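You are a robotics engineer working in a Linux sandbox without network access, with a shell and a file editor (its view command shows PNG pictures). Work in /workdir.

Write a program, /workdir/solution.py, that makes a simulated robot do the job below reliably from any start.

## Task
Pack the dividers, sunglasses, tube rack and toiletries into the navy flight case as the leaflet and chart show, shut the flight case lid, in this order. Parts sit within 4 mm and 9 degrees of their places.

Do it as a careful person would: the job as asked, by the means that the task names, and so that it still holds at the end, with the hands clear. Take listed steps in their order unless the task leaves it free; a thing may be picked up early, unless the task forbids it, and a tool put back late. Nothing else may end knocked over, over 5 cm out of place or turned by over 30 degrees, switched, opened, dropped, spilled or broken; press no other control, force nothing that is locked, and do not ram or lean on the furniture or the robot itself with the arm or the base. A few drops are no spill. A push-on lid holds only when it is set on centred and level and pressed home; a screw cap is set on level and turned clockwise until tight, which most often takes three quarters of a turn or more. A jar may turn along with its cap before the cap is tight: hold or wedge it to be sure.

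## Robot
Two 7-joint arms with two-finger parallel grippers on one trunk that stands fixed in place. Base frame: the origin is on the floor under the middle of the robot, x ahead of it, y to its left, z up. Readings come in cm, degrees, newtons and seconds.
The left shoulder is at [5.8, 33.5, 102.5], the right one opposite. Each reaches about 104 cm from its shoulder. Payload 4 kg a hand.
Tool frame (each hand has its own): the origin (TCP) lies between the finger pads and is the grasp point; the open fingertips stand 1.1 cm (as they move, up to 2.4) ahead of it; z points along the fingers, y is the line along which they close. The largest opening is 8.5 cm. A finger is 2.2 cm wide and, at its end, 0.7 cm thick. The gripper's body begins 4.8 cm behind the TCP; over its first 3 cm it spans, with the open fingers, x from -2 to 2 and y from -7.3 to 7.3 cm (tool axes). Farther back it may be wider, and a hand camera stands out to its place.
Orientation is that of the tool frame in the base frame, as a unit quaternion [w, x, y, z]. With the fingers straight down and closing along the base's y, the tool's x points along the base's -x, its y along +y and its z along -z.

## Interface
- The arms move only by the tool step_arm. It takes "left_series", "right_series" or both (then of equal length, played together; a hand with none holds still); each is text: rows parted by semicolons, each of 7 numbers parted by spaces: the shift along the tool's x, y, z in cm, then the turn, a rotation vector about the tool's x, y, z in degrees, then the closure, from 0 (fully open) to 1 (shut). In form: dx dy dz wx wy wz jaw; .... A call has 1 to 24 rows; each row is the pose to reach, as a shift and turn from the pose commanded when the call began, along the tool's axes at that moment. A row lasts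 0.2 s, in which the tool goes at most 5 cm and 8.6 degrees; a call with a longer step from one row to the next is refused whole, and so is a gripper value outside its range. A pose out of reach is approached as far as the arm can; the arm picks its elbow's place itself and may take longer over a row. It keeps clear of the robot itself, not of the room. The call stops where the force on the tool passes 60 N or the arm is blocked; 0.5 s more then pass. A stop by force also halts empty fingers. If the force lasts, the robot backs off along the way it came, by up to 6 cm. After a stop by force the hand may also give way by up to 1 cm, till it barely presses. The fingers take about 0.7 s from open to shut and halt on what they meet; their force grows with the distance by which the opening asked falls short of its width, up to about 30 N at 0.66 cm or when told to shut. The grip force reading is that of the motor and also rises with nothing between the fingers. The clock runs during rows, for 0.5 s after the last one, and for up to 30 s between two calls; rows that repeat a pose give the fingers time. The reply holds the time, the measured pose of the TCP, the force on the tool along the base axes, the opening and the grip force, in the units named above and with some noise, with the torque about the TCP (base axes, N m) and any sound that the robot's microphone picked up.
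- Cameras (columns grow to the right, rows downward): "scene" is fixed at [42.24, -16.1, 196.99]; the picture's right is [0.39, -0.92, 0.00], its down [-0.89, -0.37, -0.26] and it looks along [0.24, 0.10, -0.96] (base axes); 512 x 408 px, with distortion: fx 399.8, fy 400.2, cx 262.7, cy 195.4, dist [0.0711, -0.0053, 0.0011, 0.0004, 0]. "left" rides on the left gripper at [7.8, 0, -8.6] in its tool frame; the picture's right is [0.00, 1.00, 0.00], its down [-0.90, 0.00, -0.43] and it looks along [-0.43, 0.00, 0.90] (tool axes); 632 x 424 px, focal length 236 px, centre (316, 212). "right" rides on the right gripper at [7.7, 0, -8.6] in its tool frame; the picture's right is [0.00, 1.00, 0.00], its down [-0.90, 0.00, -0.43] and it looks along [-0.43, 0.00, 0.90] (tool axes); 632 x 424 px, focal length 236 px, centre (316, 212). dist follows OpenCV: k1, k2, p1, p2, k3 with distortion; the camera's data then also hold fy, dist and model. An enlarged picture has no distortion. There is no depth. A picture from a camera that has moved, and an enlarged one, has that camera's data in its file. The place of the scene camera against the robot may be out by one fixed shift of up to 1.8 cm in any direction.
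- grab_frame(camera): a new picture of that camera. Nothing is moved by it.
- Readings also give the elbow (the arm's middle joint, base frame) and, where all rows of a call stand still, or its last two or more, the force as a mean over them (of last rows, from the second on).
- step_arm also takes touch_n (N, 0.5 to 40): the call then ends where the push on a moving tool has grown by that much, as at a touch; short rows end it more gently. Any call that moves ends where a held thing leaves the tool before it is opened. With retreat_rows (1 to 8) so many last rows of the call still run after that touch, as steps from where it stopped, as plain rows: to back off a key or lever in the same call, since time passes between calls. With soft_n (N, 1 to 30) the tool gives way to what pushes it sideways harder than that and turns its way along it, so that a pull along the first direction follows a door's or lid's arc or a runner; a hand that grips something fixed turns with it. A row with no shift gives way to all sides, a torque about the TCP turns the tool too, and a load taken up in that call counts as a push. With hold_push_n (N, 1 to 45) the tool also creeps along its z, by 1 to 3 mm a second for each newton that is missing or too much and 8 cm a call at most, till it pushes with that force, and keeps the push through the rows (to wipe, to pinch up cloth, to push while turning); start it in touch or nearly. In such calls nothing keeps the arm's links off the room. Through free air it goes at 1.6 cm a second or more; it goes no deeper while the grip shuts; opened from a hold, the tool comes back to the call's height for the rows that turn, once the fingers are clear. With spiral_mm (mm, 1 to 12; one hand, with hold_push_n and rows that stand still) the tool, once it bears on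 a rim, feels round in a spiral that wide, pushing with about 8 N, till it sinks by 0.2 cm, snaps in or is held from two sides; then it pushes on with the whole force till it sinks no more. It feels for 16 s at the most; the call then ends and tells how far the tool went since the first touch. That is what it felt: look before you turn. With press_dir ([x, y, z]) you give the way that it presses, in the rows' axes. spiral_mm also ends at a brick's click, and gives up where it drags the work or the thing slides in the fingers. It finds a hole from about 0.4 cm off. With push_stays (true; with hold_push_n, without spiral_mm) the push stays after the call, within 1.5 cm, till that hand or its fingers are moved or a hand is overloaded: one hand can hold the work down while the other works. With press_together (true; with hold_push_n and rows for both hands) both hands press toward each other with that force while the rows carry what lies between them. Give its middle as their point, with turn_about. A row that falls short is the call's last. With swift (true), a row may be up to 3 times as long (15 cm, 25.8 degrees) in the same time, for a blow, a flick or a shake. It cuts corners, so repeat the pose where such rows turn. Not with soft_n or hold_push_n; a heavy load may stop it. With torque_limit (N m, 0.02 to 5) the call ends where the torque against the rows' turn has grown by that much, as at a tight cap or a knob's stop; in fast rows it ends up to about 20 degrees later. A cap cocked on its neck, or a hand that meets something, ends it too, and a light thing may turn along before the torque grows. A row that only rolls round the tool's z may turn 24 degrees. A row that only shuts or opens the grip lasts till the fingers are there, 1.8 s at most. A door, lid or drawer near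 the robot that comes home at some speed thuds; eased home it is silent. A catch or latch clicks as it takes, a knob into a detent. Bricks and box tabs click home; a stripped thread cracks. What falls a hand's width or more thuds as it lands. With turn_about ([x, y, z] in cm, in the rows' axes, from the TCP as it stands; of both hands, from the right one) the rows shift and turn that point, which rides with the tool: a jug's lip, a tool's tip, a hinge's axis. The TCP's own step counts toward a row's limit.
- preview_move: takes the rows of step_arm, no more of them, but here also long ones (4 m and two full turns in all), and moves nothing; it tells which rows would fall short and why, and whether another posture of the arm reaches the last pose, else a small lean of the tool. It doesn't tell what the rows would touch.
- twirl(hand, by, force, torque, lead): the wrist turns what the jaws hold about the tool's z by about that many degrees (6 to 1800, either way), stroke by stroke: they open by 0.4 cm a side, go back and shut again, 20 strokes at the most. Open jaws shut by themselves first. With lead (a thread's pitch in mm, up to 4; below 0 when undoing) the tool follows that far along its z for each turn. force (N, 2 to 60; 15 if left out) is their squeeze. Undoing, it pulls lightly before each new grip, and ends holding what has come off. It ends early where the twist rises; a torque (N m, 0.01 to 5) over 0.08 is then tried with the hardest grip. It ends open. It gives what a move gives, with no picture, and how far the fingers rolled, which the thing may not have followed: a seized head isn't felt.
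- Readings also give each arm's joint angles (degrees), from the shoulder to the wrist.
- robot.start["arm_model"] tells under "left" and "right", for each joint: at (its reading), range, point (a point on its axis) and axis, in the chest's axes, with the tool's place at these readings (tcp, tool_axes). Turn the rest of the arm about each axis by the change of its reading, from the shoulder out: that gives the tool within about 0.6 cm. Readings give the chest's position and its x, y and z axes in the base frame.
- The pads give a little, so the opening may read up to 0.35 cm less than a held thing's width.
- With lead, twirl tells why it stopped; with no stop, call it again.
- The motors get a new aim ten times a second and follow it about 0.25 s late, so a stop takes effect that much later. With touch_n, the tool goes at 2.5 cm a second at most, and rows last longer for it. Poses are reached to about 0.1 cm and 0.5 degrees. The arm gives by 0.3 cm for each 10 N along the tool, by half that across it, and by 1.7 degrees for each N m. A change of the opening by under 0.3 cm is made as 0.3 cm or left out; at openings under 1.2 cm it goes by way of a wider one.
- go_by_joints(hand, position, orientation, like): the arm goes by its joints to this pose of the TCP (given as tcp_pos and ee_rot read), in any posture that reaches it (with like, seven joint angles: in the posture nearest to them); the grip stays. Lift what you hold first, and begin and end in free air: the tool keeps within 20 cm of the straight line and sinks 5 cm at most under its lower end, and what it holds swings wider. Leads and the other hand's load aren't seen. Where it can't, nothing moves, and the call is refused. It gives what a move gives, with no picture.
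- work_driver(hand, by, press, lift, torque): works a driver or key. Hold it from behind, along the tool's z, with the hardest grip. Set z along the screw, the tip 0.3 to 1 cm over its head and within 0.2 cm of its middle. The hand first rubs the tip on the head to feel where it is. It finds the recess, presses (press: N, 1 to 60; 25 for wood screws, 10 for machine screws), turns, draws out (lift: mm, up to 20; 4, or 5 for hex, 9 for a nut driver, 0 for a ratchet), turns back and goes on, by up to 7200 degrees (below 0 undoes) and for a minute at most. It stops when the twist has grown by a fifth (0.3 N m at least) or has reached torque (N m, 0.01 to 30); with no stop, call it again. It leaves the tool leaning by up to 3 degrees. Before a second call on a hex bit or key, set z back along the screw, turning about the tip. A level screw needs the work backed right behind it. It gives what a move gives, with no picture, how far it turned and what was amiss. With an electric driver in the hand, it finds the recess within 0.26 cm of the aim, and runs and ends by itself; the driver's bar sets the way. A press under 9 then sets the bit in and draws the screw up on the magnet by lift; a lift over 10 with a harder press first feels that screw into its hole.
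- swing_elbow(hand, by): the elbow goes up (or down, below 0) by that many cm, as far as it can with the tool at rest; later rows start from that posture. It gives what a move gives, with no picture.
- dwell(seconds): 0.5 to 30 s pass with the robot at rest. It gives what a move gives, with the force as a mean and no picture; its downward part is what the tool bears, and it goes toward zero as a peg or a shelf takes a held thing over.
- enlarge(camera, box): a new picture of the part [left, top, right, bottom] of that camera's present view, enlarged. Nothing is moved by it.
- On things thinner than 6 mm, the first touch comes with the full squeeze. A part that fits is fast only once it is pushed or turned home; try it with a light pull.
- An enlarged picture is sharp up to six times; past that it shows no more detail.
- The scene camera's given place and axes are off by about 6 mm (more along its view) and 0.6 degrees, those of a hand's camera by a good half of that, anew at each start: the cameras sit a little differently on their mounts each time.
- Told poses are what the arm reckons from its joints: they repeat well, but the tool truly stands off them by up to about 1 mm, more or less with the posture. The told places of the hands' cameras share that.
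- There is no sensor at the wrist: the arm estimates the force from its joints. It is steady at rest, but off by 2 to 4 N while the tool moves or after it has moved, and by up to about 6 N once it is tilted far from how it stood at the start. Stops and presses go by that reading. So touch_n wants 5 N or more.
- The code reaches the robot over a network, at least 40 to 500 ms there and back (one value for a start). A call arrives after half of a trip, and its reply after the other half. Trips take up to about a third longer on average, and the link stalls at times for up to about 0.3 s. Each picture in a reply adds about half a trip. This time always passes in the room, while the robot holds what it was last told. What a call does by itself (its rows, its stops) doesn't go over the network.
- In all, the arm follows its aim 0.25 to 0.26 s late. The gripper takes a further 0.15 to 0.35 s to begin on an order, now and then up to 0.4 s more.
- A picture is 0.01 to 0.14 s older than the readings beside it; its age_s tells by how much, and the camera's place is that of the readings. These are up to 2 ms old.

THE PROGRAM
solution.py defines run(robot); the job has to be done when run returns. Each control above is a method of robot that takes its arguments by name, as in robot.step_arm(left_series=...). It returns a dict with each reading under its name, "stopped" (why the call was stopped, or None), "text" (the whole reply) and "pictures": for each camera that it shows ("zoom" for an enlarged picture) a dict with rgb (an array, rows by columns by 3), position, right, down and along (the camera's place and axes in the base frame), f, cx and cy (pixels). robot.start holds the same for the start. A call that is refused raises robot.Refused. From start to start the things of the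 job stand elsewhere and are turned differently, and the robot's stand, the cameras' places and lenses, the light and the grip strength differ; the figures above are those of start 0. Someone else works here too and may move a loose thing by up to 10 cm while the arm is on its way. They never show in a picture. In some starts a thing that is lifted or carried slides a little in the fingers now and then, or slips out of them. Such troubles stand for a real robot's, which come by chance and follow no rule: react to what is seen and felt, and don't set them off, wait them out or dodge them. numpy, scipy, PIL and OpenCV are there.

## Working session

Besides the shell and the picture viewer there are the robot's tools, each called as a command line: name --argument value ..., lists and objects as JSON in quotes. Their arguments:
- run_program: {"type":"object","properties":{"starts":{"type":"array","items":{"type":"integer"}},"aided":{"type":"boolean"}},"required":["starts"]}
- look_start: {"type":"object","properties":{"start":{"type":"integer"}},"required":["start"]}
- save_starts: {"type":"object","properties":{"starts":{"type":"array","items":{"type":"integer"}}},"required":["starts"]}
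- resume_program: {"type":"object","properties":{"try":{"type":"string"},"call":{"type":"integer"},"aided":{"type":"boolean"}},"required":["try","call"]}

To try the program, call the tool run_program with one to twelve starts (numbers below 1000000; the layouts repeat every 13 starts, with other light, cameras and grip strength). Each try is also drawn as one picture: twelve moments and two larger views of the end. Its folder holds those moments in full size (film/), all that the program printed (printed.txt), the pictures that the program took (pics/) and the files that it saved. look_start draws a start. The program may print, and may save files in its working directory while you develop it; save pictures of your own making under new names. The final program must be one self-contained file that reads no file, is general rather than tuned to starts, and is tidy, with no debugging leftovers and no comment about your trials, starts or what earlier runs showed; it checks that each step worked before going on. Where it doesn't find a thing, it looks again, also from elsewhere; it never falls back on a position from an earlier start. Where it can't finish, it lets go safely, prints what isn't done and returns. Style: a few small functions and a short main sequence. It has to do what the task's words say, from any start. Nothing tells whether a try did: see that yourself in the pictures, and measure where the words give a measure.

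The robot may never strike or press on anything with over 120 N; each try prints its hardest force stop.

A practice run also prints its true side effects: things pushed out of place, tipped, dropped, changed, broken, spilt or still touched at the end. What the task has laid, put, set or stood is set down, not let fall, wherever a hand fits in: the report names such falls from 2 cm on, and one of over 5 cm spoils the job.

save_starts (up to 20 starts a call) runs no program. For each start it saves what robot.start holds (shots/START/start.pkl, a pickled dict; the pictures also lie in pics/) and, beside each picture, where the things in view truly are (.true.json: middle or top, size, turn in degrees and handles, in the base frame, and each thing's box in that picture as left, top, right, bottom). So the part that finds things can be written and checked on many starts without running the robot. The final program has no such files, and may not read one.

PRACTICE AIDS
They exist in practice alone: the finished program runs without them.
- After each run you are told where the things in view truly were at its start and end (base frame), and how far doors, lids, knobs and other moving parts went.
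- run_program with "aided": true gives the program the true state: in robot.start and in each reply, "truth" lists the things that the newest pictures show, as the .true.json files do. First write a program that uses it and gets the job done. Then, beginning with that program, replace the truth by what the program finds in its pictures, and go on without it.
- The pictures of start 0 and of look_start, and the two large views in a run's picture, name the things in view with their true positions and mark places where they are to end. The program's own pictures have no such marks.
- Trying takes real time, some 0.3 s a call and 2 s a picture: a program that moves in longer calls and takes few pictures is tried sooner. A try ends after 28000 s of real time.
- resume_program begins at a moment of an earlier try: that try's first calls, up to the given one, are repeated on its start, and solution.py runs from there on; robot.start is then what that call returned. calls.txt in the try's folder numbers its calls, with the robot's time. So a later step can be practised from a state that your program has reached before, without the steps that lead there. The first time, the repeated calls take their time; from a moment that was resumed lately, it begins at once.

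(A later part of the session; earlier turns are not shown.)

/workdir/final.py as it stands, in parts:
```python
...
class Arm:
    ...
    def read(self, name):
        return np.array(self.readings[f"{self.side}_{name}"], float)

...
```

```bash
cd /workdir; cmp solution.py final_039.py && echo same; wc -l solution.py; diff <(cat src_old13/*.py) <(cat src/*.py) | head -150
```

```text
same
1940 solution.py
928a929,933
>     def down(self):
>         """Straight down, in the tool frame."""
>         return (-self.tool[2, :3]).tolist()
> 
>     @property
1665c1670,1671
<             arm.load, arm.hold, part.give = part, square if part.kind == "divider" else inv(grip.tool), 0.0
---
>             arm.load, arm.hold = part, square if part.kind == "divider" else inv(grip.tool)
>             part.misses, part.give = [], 0.0
1681c1687
<         arm.play([arm.aim] * 4, hold_push_n=8, spiral_mm=3, press_dir=(-UP @ arm.tool[:3, :3]).tolist())
---
>         arm.play([arm.aim] * 4, hold_push_n=8, spiral_mm=3, press_dir=arm.down)
1802,1803c1808,1809
< def slides(bench, part):
<     """(spot, shift, pose): pushes at a spot of a part that slide it over the table, and how it would lie then."""
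---
> def slides(bench, part, lengths):
>     """(spot, shift, pose): pushes at a spot of a part that slide it over what it lies on, and how it would lie then."""
1808c1814
<         for length in range(1, 13):
---
>         for length in range(1, max(lengths) + 1):
1813c1819
<             if length % 3 == 0 and (abs(outline(part, T)[:, :2] - [78, 0]) < [24, 52]).all():
---
>             if length in lengths and (abs(outline(part, T)[:, :2] - [78, 0]) < [24, 52]).all():
1818c1824
< def push_start(bench, part, spot, by):
---
> def push_start(bench, part, spot, by, from_above):
1819a1826,1829
>     def above(axes):
>         height = 8 - min(first_hit(spot + 8 * UP, -UP[None], part.body)[0], 8)
>         return backed(pose(spot + height * UP, axes), fingertip(0))
> 
1826c1836
<         arm, start = item[0], behind(item[1])
---
>         arm, start = item[0], (above if from_above else behind)(item[1])
1836c1846
< def plan_push(bench, part):
---
> def plan_push(bench, part, from_above):
1839c1849
<         cost, start = push_start(bench, part, *pushes[at][:2])
---
>         cost, start = push_start(bench, part, *pushes[at][:2], from_above)
1842c1852
<     pushes = slides(bench, part)
---
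>     pushes = slides(bench, part, (1, 2, 4, 8) if from_above else (3, 6, 9, 12))
1847,1849c1857,1863
< def push(bench, part, arm, start, by):
<     """Slides a part over the table with the shut fingers."""
<     note('push',part.name,arm.side,start[:3,3],ang(start),by)
---
> def push(bench, part, from_above):
>     """Slides a part with the shut fingers, from behind or bearing on its top, if there is a way to do so."""
>     plan = plan_push(bench, part, from_above)
>     if plan is None:
>         return
>     arm, start, by = plan
>     note('push',part.name,from_above,arm.side,apply(part.pose,part.shape.centre),start[:3,3],ang(start),by)
1855c1869
<         arm.move(shifted(start, by), 0.4, touch_n=10)
---
>         arm.move(shifted(start, by), 0.4, **({"hold_push_n": 5, "press_dir": arm.down} if from_above else {"touch_n": 10}))
1857c1871
<         arm.move(nudged(arm.aim, np.r_[UP - 0.7 * unit(by), 0, 0, 0]), 0.4)
---
>         arm.move(shifted(arm.aim, UP - 0.7 * unit(by)), 0.4)
1874,1875c1888
<         if plan := plan_push(bench, part):
<             return push(bench, part, *plan)
---
>         push(bench, part, from_above=False)
1878,1879d1890
<     if part.give > 0.8:
<         raise Trouble(f"no hand gets at the {part.name}")
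1894c1905,1908
<         if arm := pick(bench, part, bench.lid_angle > 90):
---
>         if part.give > 0.8 or len(part.misses) > 5:
>             part.misses, part.give = [], 0.0
>             push(bench, part, from_above=True)
>         elif arm := pick(bench, part, bench.lid_angle > 90):
```

```bash
cd /workdir/dev; export OMP_NUM_THREADS=1 OPENBLAS_NUM_THREADS=1; python build.py; python t_unused.py; wc -l ../final.py; cat ../src/h_work.py
```

```text
1955 lines
unused def run
unused global _
164
1954 ../final.py
from g_bench import *
# ---------------------------------------------------------------- handling

TAB, TAB_WIDTH = (-11.0, 0, 0.75), 4.3


def stands(views, trusted=None):
    """Springs for the places that the views were taken from; the two arms agree only within a millimetre or two."""
    return {placed: spring for view in views if view.mount is not trusted for placed, spring in springs(view.stand, [0.08] * 6).items()}


def inspect(bench, part, holder, trusted=None):
    """Views of a part, and the springs for a fit to them; with a holder, they also show its place there and correct the holder's pose."""
    points = outline(part)
    if holder:
        points = np.vstack([points, outline(part, bench.goal(part)) * [1, 1, 0] + (bench.level + INSERT) * UP])
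    views = bench.look(np.vstack([points + [1.2, 1.2, 0], points - [1.2, 1.2, 0]]))
    free = stands(views, trusted)
    if holder:
        free |= springs(holder, [0.2, 0.2, 0.1 if holder is bench.holes else 0.03, 0.01, 0.01, 0.5])
        before=holder.pose
        quality, length = fit([holder], views, free, COARSE, bench.things(holder))[holder]
        note('   holder',quality,length,offset(before,holder.pose)[[0,1,2,5]],DEBUG('holder',[holder],views,bench.things(holder)) if quality<.25 else '') if quality<.4 or apart(before,holder.pose)[0]>.2 else 0
        if quality < 0.2 and length > 12:
            raise Trouble(f"the place for the {part.name} is not where it was")
    return views, free


def best_guess(bench, part, guesses, views, leeway, schedules, frame=None, also={}):
    """(quality, pose) of the best fit from any of the guesses, by any of the schedules of reaches."""
    return max((best_fits(part.shape, [(1, T) for T in guesses], views, bench.things(part), leeway, 999, 0, frame, also, reaches)[0]
                for reaches in schedules), key=lambda result: result[0])


def right_way_round(bench, part, views, free):
    """Of the poses in which a part would fill the same room, the one that the views bear out best."""
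    def score(T):
        quality, T = best_guess(bench, part, [T], views, SNUG, [FINE], None, free)
        return quality + (0.5 * lettering(Placed(T, part.shape), views, bench.things(part)) if part.kind == "pot" else 0), T

    turns = Rotation.create_group("O" if part.kind == "plug" else "D2").as_matrix()
    as_thought, best = score(part.pose), max((score(turned(part.pose, part.shape.centre, axes)) for axes in turns), key=lambda result: result[0])
    note('   way round',as_thought[0],best[0],apart(part.pose,best[1]))
    return best[1] if best[0] > as_thought[0] + (0.02 if part.pose[2, 2] > 0.95 else 0.005) else part.pose


def confirm(bench, part):
    """Looks whether a resting part is where it is thought to be, or has sunk into its place from there, and corrects its pose."""
    holder, guesses, leeway, schedules = bench.holder(part), [part.pose], [0.4, 0.4, 0.15, 1.5, 1.5, 5], [FINE, COARSE[1:]]
    inside = part.error(bench.goal(part))[0] < 1.5
    before=part.pose
    views, free = inspect(bench, part, holder if inside else None)
    if inside:
        seat, free = min(bench.goal(part) @ part.twins, key=lambda T: apart(T, part.pose)[1]), {}
        guesses = [part.pose, seat] if part.long else [pose(seat[:3, 3], part.pose[:3, :3])]
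        leeway, schedules = (leeway, schedules) if part.long else ([0.06, 0.06, 0.1, 1.5, 1.5, 3], [FINE])
    elif part.pose[2, 2] < 0.9:
        leeway = [0.3] * 3 + [3] * 3
    quality, part.pose = best_guess(bench, part, guesses, views, leeway, schedules, None, free)
    note('  confirm',quality,part.error(before),DEBUG('confirm',[part],views,bench.things(part)))
    if quality < WELL_SEEN[part.kind] * (0.5 if inside else 0.75):
        part.pose = None
        raise Trouble(f"the {part.name} is not where it was")
    if part.tumbled and (not inside or part.kind in ("plug", "pot")):
        part.pose = right_way_round(bench, part, views, free)


def find_hold(bench, arm, views, guesses):
    """Searches the views for the load, which may have slid or swung between the pads; tells whether it is there."""
    part, tool, pads, wanted = arm.load, arm.tool, (fingertip(arm.width) - 0.9) * UP, WELL_SEEN[arm.load.kind]
    free = stands(views, arm.mount)
    quality, part.pose = best_guess(bench, part, [tool @ hold for hold in guesses], views, part.play, [FINE, COARSE][:1 + part.long], tool, free)
    if quality < wanted:
        swings = [raised(turned(tool, pads, turn("y", angle)) @ hold, -slide)
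                  for hold in guesses for angle in (0, 7, -7, 15, -15, 25, -25, 38, -38, 50, -50) for slide in (0, 0.8, 1.6)]
        other, T = best_guess(bench, part, swings, views, part.play * [4, 2.5, 4, 1.7, 3.3, 1.7], [COARSE[1:]], tool, free)
        note('   search',quality,other,offset(arm.hold,inv(tool)@T)) if other>quality+0.06 else 0
        if other > max(quality + 0.08, 0.8 * wanted):
            quality, part.pose = other, T
    return quality > 0.4 * wanted


def measure(bench, arm, holder=None, guesses=()):
    """Measures how the load sits in the hand, with further guesses if that is in doubt, and where its holder is."""
    part, tool, things = arm.load, arm.tool, [arm.load] + [holder] * bool(holder)
    views, free = inspect(bench, part, holder, arm.mount)
    if not find_hold(bench, arm, views, [arm.hold, *guesses]):
        note(DEBUG('lost',things,views,bench.things(*things)))
        raise Trouble(f"the {part.name} is not to be seen in the hand")
    seen = fit(things, views, free | springs(part, part.play, tool), FINE, bench.things(*things))
    note('  measure',np.array([seen[t][0] for t in things]),'hold',offset(arm.hold,inv(tool)@part.pose),DEBUG('measure',things,views,bench.things(*things)))
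    arm.hold = inv(tool) @ part.pose


def grasp(arm, start, tool, width):
    """Goes in from a start and shuts the fingers; tells whether they met the width, else opens them and backs off."""
    opening = arm.opening
    arm.move(start)
    if arm.feel(tool) < 0.6:
        arm.set_jaws(0)
        note('  gripped',arm.read('width'),'of',width,arm.read('gripper_force'),arm.read('wrist_force'))
        if max(0.2, 0.6 * width - 0.3) < arm.read("width") < width + 0.7:
            return True
        arm.set_jaws(opening)
    note('  MISSED',offset(tool,arm.tool)[:3])
    arm.move(start, 1.0)
    return False


def hover(bench, arm, tool, heights):
    """The pose over a tool pose, at one of these heights, in which the hand and its load have room."""
    obstacles = bench.obstacles(arm)
    return max((lifted(arm.side, tool, height) for height in heights), key=lambda T: min(clearance(arm.side, T, arm.width, obstacles, arm.cargo), 1.0))


def release(bench, arm):
    """Opens the fingers a little and draws them up off the load."""
    part, closing = arm.load, arm.tool[:3, 1]
    arm.load = None
    arm.set_jaws(eased(part, arm.width))
    arm.move(shifted(arm.aim, 2.5 * unit(UP - closing * closing[2])), 0.5)
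    arm.move(hover(bench, arm, arm.aim, (4, 3, 2, 1)))


def pick(bench, part, packing):
    """Takes a part with the hand that suits it best; gives that arm, or None if no hand gets at it."""
    for _ in range(4):
        planner, planned = bench.planner(part, packing), part.pose
        hold = planner.first_hold()
        if hold is None:
            return None
        (side, grip), (start, tool, opening) = hold, planner.take(*hold, "here")[1]
        note(part.name,side,'at',apply(planned,part.shape.centre),'grip',grip.tool[:3,3],grip.width,grip.cost,ang(tool),'cost',planner.take(*hold,'here')[0],opening)
        arm = bench.arms[side]
        bench.park(bench.arms[OTHER[side]])
        if arm.opening > opening:
            arm.set_jaws(opening)
        bench.travel(arm, start)
        arm.set_jaws(opening)
        confirm(bench, part)
        if (part.error(planned) > [0.5, 6]).any():
            continue
        change = part.pose @ inv(planned)
        step = np.r_[apply(change, tool[:3, 3]) - tool[:3, 3], 0, 0, rotvec(change[:3, :3])[2] * bool(part.twin)]
        if grasp(arm, nudged(tool, step) @ inv(tool) @ start, nudged(tool, step), grip.width):
            square = inv(grip.square.tool)
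            arm.load, arm.hold = part, square if part.kind == "divider" else inv(grip.tool)
            part.misses, part.give = [], 0.0
            arm.move(hover(bench, arm, arm.aim, (3, 4.5, 6)), 0.6)
            measure(bench, arm, guesses=between(arm.hold, square, round(apart(arm.hold, square)[1] / 4)))
            return arm
        part.misses += [grip.tool[:3, 3]] * 2
    raise Trouble(f"the fingers do not get hold of the {part.name}")


def lower(arm, end, depth, wiggle, spiral):
    """Lowers the load by a depth to a tool pose, circling a little or feeling round for the way in; gives the height that is left."""
    arm.move(raised(end, depth))
    if wiggle:
        arm.play([shifted(end, turn("z", 45 * k) @ [wiggle, 0, depth - 0.1 - 0.04 * k]) for k in range(24)], touch_n=6)
    arm.feel(end, 0.16)
    note('  down',offset(end,arm.tool)[:3],arm.read('wrist_force'))
    if spiral and offset(end, arm.tool)[2] > 0.55 and stretch(arm.side, arm.tool) < 72:
        arm.play([arm.aim] * 4, hold_push_n=8, spiral_mm=3, press_dir=arm.down)
        note('  spiral',offset(end,arm.tool)[:3])
    return offset(end, arm.tool)[2]


def put(bench, arm, tool, holder, wiggle):
    """Sets the load on the table or into its holder, and lets it go there; if it does not go home, lifts it again."""
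    part, planned, base = arm.load, arm.hold, holder or Placed(np.eye(4))
    place, entry = inv(base.pose) @ tool @ planned, ENTRY[part.kind] if holder else 0.5
    beyond = 0.2 * ((tool @ planned)[2, 3] < (bench.goal(part)[2, 3] if holder else bench.level) + 0.15)

    def over(height):
        return raised(base.pose @ place, height) @ inv(arm.hold)

    def as_planned():
        measure(bench, arm, holder)
        return (part.error(arm.tool @ planned) < [0.6, 6]).all() and put_cost(arm.side, over(0), arm.width, bench.walls, entry) < NEVER

    note('  put',ang(tool),*(('ease',offset(part.place,place)[2]) if holder else ('stage',tool[:3,3])),'gap',clearance(arm.side,tool,arm.width+.5,bench.obstacles(arm)),'reach',stretch(arm.side,tool))
    bench.travel(arm, hover(bench, arm, tool, entry + np.array([2.5, 5, 8])))
    if not as_planned():
        return
    arm.move(over(entry + 0.4), 1.0)
    if as_planned() and lower(arm, over(-beyond), entry + 0.3 + beyond, wiggle, holder and part.kind in ("bottle", "plug", "pot")) < 0.35 + beyond:
        with suppress(Trouble):
            if holder:
                measure(bench, arm, holder)
            if (apart(over(0), arm.tool) < [0.5, 7]).all():
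                return release(bench, arm)
    note('  CAUGHT',offset(over(0),arm.tool))
    part.failures.append(tool[:3, 3])
    if arm.load:
        arm.move(raised(arm.aim, max(offset(arm.aim, over(entry + 0.4))[2], 0)), 0.5)
        arm.move(lifted(arm.side, arm.aim, 2.5), 0.5)
        measure(bench, arm)


def hand_over(bench, giver, grip, meeting):
    """Passes the load to the other hand; gives that arm."""
    part, taker = giver.load, bench.arms[OTHER[giver.side]]
    note('  hand over',grip.tool[:3,3],grip.width,ang(meeting@inv(giver.hold)),ang(meeting@grip.tool))
    bench.travel(giver, meeting @ inv(giver.hold))
    measure(bench, giver)
    taker.set_jaws(grip.width + 2.0)
    bench.travel(taker, backed(part.pose @ grip.tool, STAND_OFF))
    measure(bench, giver)
    if not grasp(taker, backed(part.pose @ grip.tool, STAND_OFF), part.pose @ grip.tool, grip.width):
        raise Trouble(f"the {taker.side} hand missed the {part.name}")
    giver.load, taker.load, taker.hold = None, part, inv(grip.tool)
    giver.set_jaws(giver.width + 1.0)
    giver.move(backed(giver.aim, STAND_OFF), 1.0)
    bench.park(giver)
    measure(bench, taker)
    return taker


def bring(bench, arm, packing):
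    """Brings the load to its place or, if it is to be taken afresh or only moved aside, onto the bare table."""
    part = arm.load
    for wiggle in [0.1 * (part.kind == "rack")] * 2 + [0.12, 0.2, 0.12, 0.25]:
        planner, grip = bench.planner(part, packing), Grip(inv(arm.hold), arm.width)
        cost, where = planner.deliver(arm.side, grip)
        passing = planner.pass_on(arm.side, grip)[1] if cost > PASSING + 2 else None
        if passing:
            arm = hand_over(bench, arm, *passing)
        elif cost < NEVER:
            put(bench, arm, planner.put(arm.side, grip, where)[1], bench.holder(part) if where == "goal" else None, wiggle)
        if not arm.load:
            if part.pose is None:
                raise Trouble(f"the {part.name} slipped out of the fingers")
            return confirm(bench, part)
    raise Trouble(f"the {part.name} cannot be set down in its place")


def lid_arc(bench, angle, tilt):
    """The tool's poses on the lid's tab, from where the lid stands to an angle."""
    case, angles = bench.case.pose, np.linspace(bench.lid_angle, angle, 6 + int(abs(angle - bench.lid_angle) / 2.5))
    return [backed(pose(apply(lid_pose(case, a), TAB), case[:3, :3] @ tool_axes(np.interp(a, [0, LID_OPEN], [50, tilt]), 0, 0)),
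                   fingertip(TAB_WIDTH) - 0.5) for a in angles]


def lid_lead(bench, angle):
    """(room, side, tilt) for the free hand that has the most room to lead the lid to an angle."""
    def room(side, tilt):
        arc, obstacles = lid_arc(bench, angle, tilt), np.concatenate([bench.walls, bench.things(bench.lid, bench.case)])
        return min(1.5, *(clearance(side, T, 6.0, obstacles) for T in arc[::2] + [arc[-1], backed(arc[0], STAND_OFF)])) - 0.002 * tilt

    return max((room(side, tilt), side, tilt) for side in SIDES for tilt in (38, 48, 58) if not bench.arms[side].load)


def swing_lid(bench, angle):
    """Leads the lid by its tab to an angle; looks whether it stays there, and whether the case has slid along."""
    _, side, tilt = lid_lead(bench, angle)
    note('lid to',angle,side,tilt,_)
    arm, arc = bench.arms[side], lid_arc(bench, angle, tilt)
    bench.park(bench.arms[OTHER[side]])
    bench.travel(arm, backed(arc[0], STAND_OFF))
    arm.set_jaws(6.0)
    if not grasp(arm, backed(arc[0], STAND_OFF), arc[0], TAB_WIDTH):
        raise Trouble("the fingers missed the lid's tab")
    if angle > bench.lid_angle:
        arm.set_jaws(arm.read("width") - 0.15)  # a light pinch lets the tab turn, so that the case is not dragged along
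        note('  eased',arm.read('width'),arm.read('gripper_force'))
    if arm.play(arc[1:-2]):
        arm.move(arc[-1], 0.2, touch_n=8)
    note('  lid end',offset(arc[-1],arm.tool),arm.read('wrist_force'))
    arm.set_jaws(6.0)
    arm.move(backed(arm.aim, STAND_OFF), 1.0)
    bench.lid_angle = angle
    bench.settle()
    bench.park(arm)
    views = bench.look(np.vstack([outline(bench.lid), outline(bench.case)]))
    if angle:
        before=bench.case.pose
        slid = [bench.case.pose @ pose((way, 0, 0)) for way in (0, 1.3, 2.6)]
        bench.case.pose = best_guess(bench, bench.case, slid, views, [0.5, 0.5, 0.001, 0.01, 0.01, 1], [COARSE])[1]
        note('  case',offset(before,bench.case.pose))
    if not bench.find_lid(views) or abs(bench.lid_angle - angle) > (6 if angle else 1.5):
        raise Trouble("the lid is not where it was led")


def slides(bench, part, lengths):
    """(spot, shift, pose): pushes at a spot of a part that slide it over what it lies on, and how it would lie then."""
    others, out = np.concatenate([bench.walls[1:], bench.things(part)]), []
    least = min(gaps(part.body, others).min(), 0.5) - 0.1
    for lever, heading in itertools.product((0, 4.5, -4.5) if part.long else (0,), range(0, 360, 20)):
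        spot, way, T = part.shape.centre + [lever, 0, 0], turn("z", heading)[:, 0], part.pose
        for length in range(1, max(lengths) + 1):
            across = cross(T[:3, 0], way)[2]
            T = nudged(T @ pose(spot), np.r_[way, 0, 0, np.degrees(lever * across / (lever ** 2 + 14))]) @ pose(-spot)
            if gaps(moved(T, part.shape.body), others).min() < least or (lever and abs(across) < 0.6):
                break
            if length in lengths and (abs(outline(part, T)[:, :2] - [78, 0]) < [24, 52]).all():
                out.append((apply(part.pose, spot), (length + 1.2) * way, T))
    return out


def push_start(bench, part, spot, by, from_above):
    """(cost, (arm, tool pose)) from which the shut fingers can push a part at a spot."""
    def above(axes):
        height = 8 - min(first_hit(spot + 8 * UP, -UP[None], part.body)[0], 8)
        return backed(pose(spot + height * UP, axes), fingertip(0))

    def behind(axes):
        pads = moved(pose(spot, axes), hand[:2])
        tool = backed(pose(spot, axes), ((pads[:, 3, 2] - extent(pads, UP[None, None])[:, 0]).min() - bench.level - 0.3) / axes[2, 2])
        return next(T for back in itertools.count(1, 0.5) if gaps(moved(T := shifted(tool, -back * unit(by)), hand), part.body).min() > 0.6)

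    def examine(item):
        arm, start = item[0], (above if from_above else behind)(item[1])
        way = [shifted(start, share * by) for share in (0, 1, 0.5)]
        gap = min(1, *(clearance(arm.side, T, 0, obstacles[arm]) for T in way + [lifted(arm.side, T, 5) for T in way[:2]]))
        return (2 * (1 - gap) + gaps(moved(start, hand[:2]), part.body).min() if gap > 0.3 else NEVER), (arm, start)

    hand, obstacles = hand_body(0.0), {arm: bench.obstacles(arm, part)[1:] for arm in bench.arms.values()}
    leans = [tool_axes(tilt, heading, heading + roll) for tilt in (15, 25, 35, 45) for heading in range(-60, 61, 30) for roll in range(0, 360, 90)]
    return cheapest([(strain(arm.side, pose(spot - 2 * unit(by), axes)), (arm, axes)) for arm in obstacles for axes in leans], examine, NEVER, 1)


def plan_push(bench, part, from_above):
    """(arm, tool pose, shift) for the push after which a part would be the easiest to take, or None."""
    def examine(at):
        cost, start = push_start(bench, part, *pushes[at][:2], from_above)
        return (NEVER, None) if start is None else (0.5 * cost + min(planner.handiness(at), 8), (*start, pushes[at][1]))

    pushes = slides(bench, part, (1, 2, 4, 8) if from_above else (3, 6, 9, 12))
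    planner = bench.planner(part, False, stages=[T for *_, T in pushes])
    return cheapest([(0.2 * abs(apply(T, part.shape.centre)[0] - 70) + 0.1 * np.linalg.norm(by), at) for at, (_, by, T) in enumerate(pushes)], examine, NEVER, 3)[1]


def push(bench, part, from_above):
    """Slides a part with the shut fingers, from behind or bearing on its top, if there is a way to do so."""
    plan = plan_push(bench, part, from_above)
    if plan is None:
        return
    arm, start, by = plan
    note('push',part.name,from_above,arm.side,apply(part.pose,part.shape.centre),start[:3,3],ang(start),by)
    bench.park(bench.arms[OTHER[arm.side]])
    arm.set_jaws(0)
    bench.travel(arm, hover(bench, arm, start, (5, 7, 3)))
    if arm.feel(start) < 0.6:
        part.pose = None
        arm.move(shifted(start, by), 0.4, **({"hold_push_n": 5, "press_dir": arm.down} if from_above else {"touch_n": 10}))
        note('  pushed',offset(start,arm.tool)[:3],arm.read('wrist_force'))
        arm.move(shifted(arm.aim, UP - 0.7 * unit(by)), 0.4)
    arm.move(hover(bench, arm, arm.aim, (5, 7, 3)))
    raise Trouble(f"the {part.name} had to be pushed within reach")


def clear_way(bench, part):
    """Moves aside what keeps the hands from a part: the lid, a part that is to be packed later or, failing that, the part itself."""
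    others = [other for other in bench.to_pack if other is not part and other.pose is not None]
    nearest = sorted(others, key=lambda other: gaps(part.body, other.body, 30.0).min())[:4]
    for angle, other in itertools.product((LID_OPEN, LID_AJAR, 0), [None] + nearest):
        swing = abs(angle - bench.lid_angle) > 10
        if not (swing and lid_lead(bench, angle)[0] < 0) and bench.planner(part, False, angle, other).first_hold():
            if swing and (other is None or bench.planner(other, False, angle).first_hold()):
                return swing_lid(bench, angle)
            if arm := other and not swing and pick(bench, other, False):
                return bring(bench, arm, False)
    if outline(part)[:, 2].min() < bench.level + 0.5:
        push(bench, part, from_above=False)
        if bench.lid_angle > 90 and part.pose[0, 3] > bench.case.pose[0, 3]:
            return swing_lid(bench, LID_AJAR)
    part.give += 0.3


def pack(bench, part):
    """Handles a part till it is seen in its place."""
    if part.pose is None:
        if bench.tours % 2 == 0:
            swing_lid(bench, LID_AJAR if bench.lid_angle > 80 else LID_OPEN)
        raise Trouble(f"the {part.name} is not to be seen")
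    for attempt in range(7):
        distance, angle = part.error(bench.goal(part))
        note('  is off by',distance,angle) if distance<3 else 0
        if distance < 0.34 and angle < 7.5:
            break
        if part.give > 0.8 or len(part.misses) > 5:
            part.misses, part.give = [], 0.0
            push(bench, part, from_above=True)
        elif arm := pick(bench, part, bench.lid_angle > 90):
            if bench.lid_angle < 90:
                swing_lid(bench, LID_OPEN)
            bring(bench, arm, True)
            part.failures += [(bench.goal(part) @ twin @ inv(arm.hold))[:3, 3] for twin in part.twins[:2] if attempt]
        elif distance < 0.5 and bench.lid_angle > 90:
            print(f"Not done: setting the {part.name} straight, as no hand gets at it in its place.")
            break
        else:
            clear_way(bench, part)
    else:
        raise Trouble(f"the {part.name} does not come to sit in its place")
    bench.packed.append(part)
    bench.settle()


def let_go(bench, arm):
    """Lowers the load as it is, onto the nearest clear place on the table, and opens the fingers."""
    part, corners = arm.load, outline(arm.load)
    middle, low = corners.mean(0), corners[:, 2].min()
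    spots = sorted([middle] + [stage[:3, 3] for stage in bench.stages(part)], key=lambda spot: np.linalg.norm(spot - middle))
    downs = [shifted(arm.tool, [*(spot - middle)[:2], bench.level + 1.5 - low]) for spot in spots]
    down = max(downs, key=lambda T: min(clearance(arm.side, T, arm.width, bench.obstacles(arm), arm.cargo), 0.8))
    with suppress(Trouble):
        if apart(arm.tool, down)[0] > 4:
            bench.travel(arm, hover(bench, arm, down, (2, 4)))
    if arm.load:
        arm.feel(raised(arm.aim, bench.level - 1 - outline(part)[:, 2].min()))
        release(bench, arm)


def run(robot):
    bench = Bench(robot)
    for _ in range(16):
        try:
            bench.survey()
            if not bench.to_pack:
                if bench.lid_angle > 1.5:
                    swing_lid(bench, 0)
                return print("The case is packed and its lid is shut.")
            for part in bench.to_pack:
                pack(bench, part)
        except (Trouble, robot.Refused) as trouble:
            print(f"Looking again: {trouble}.")
            for arm in bench.arms.values():
                with suppress(Trouble, robot.Refused):
                    if arm.load:
                        let_go(bench, arm)
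    print("Not done: " + "".join(f"packing the {part.name}, " for part in bench.to_pack) + "shutting the lid.")
```

```bash
cd /workdir; cp final.py solution.py; cp final.py final_042.py; rm -rf src_old14; cp -r src src_old14; python -c "import ast;ast.parse(open('solution.py').read())"; grep -n "note(\|DEBUG\|before=\|truth\|open(" solution.py | head
```

```text
(no output)
```

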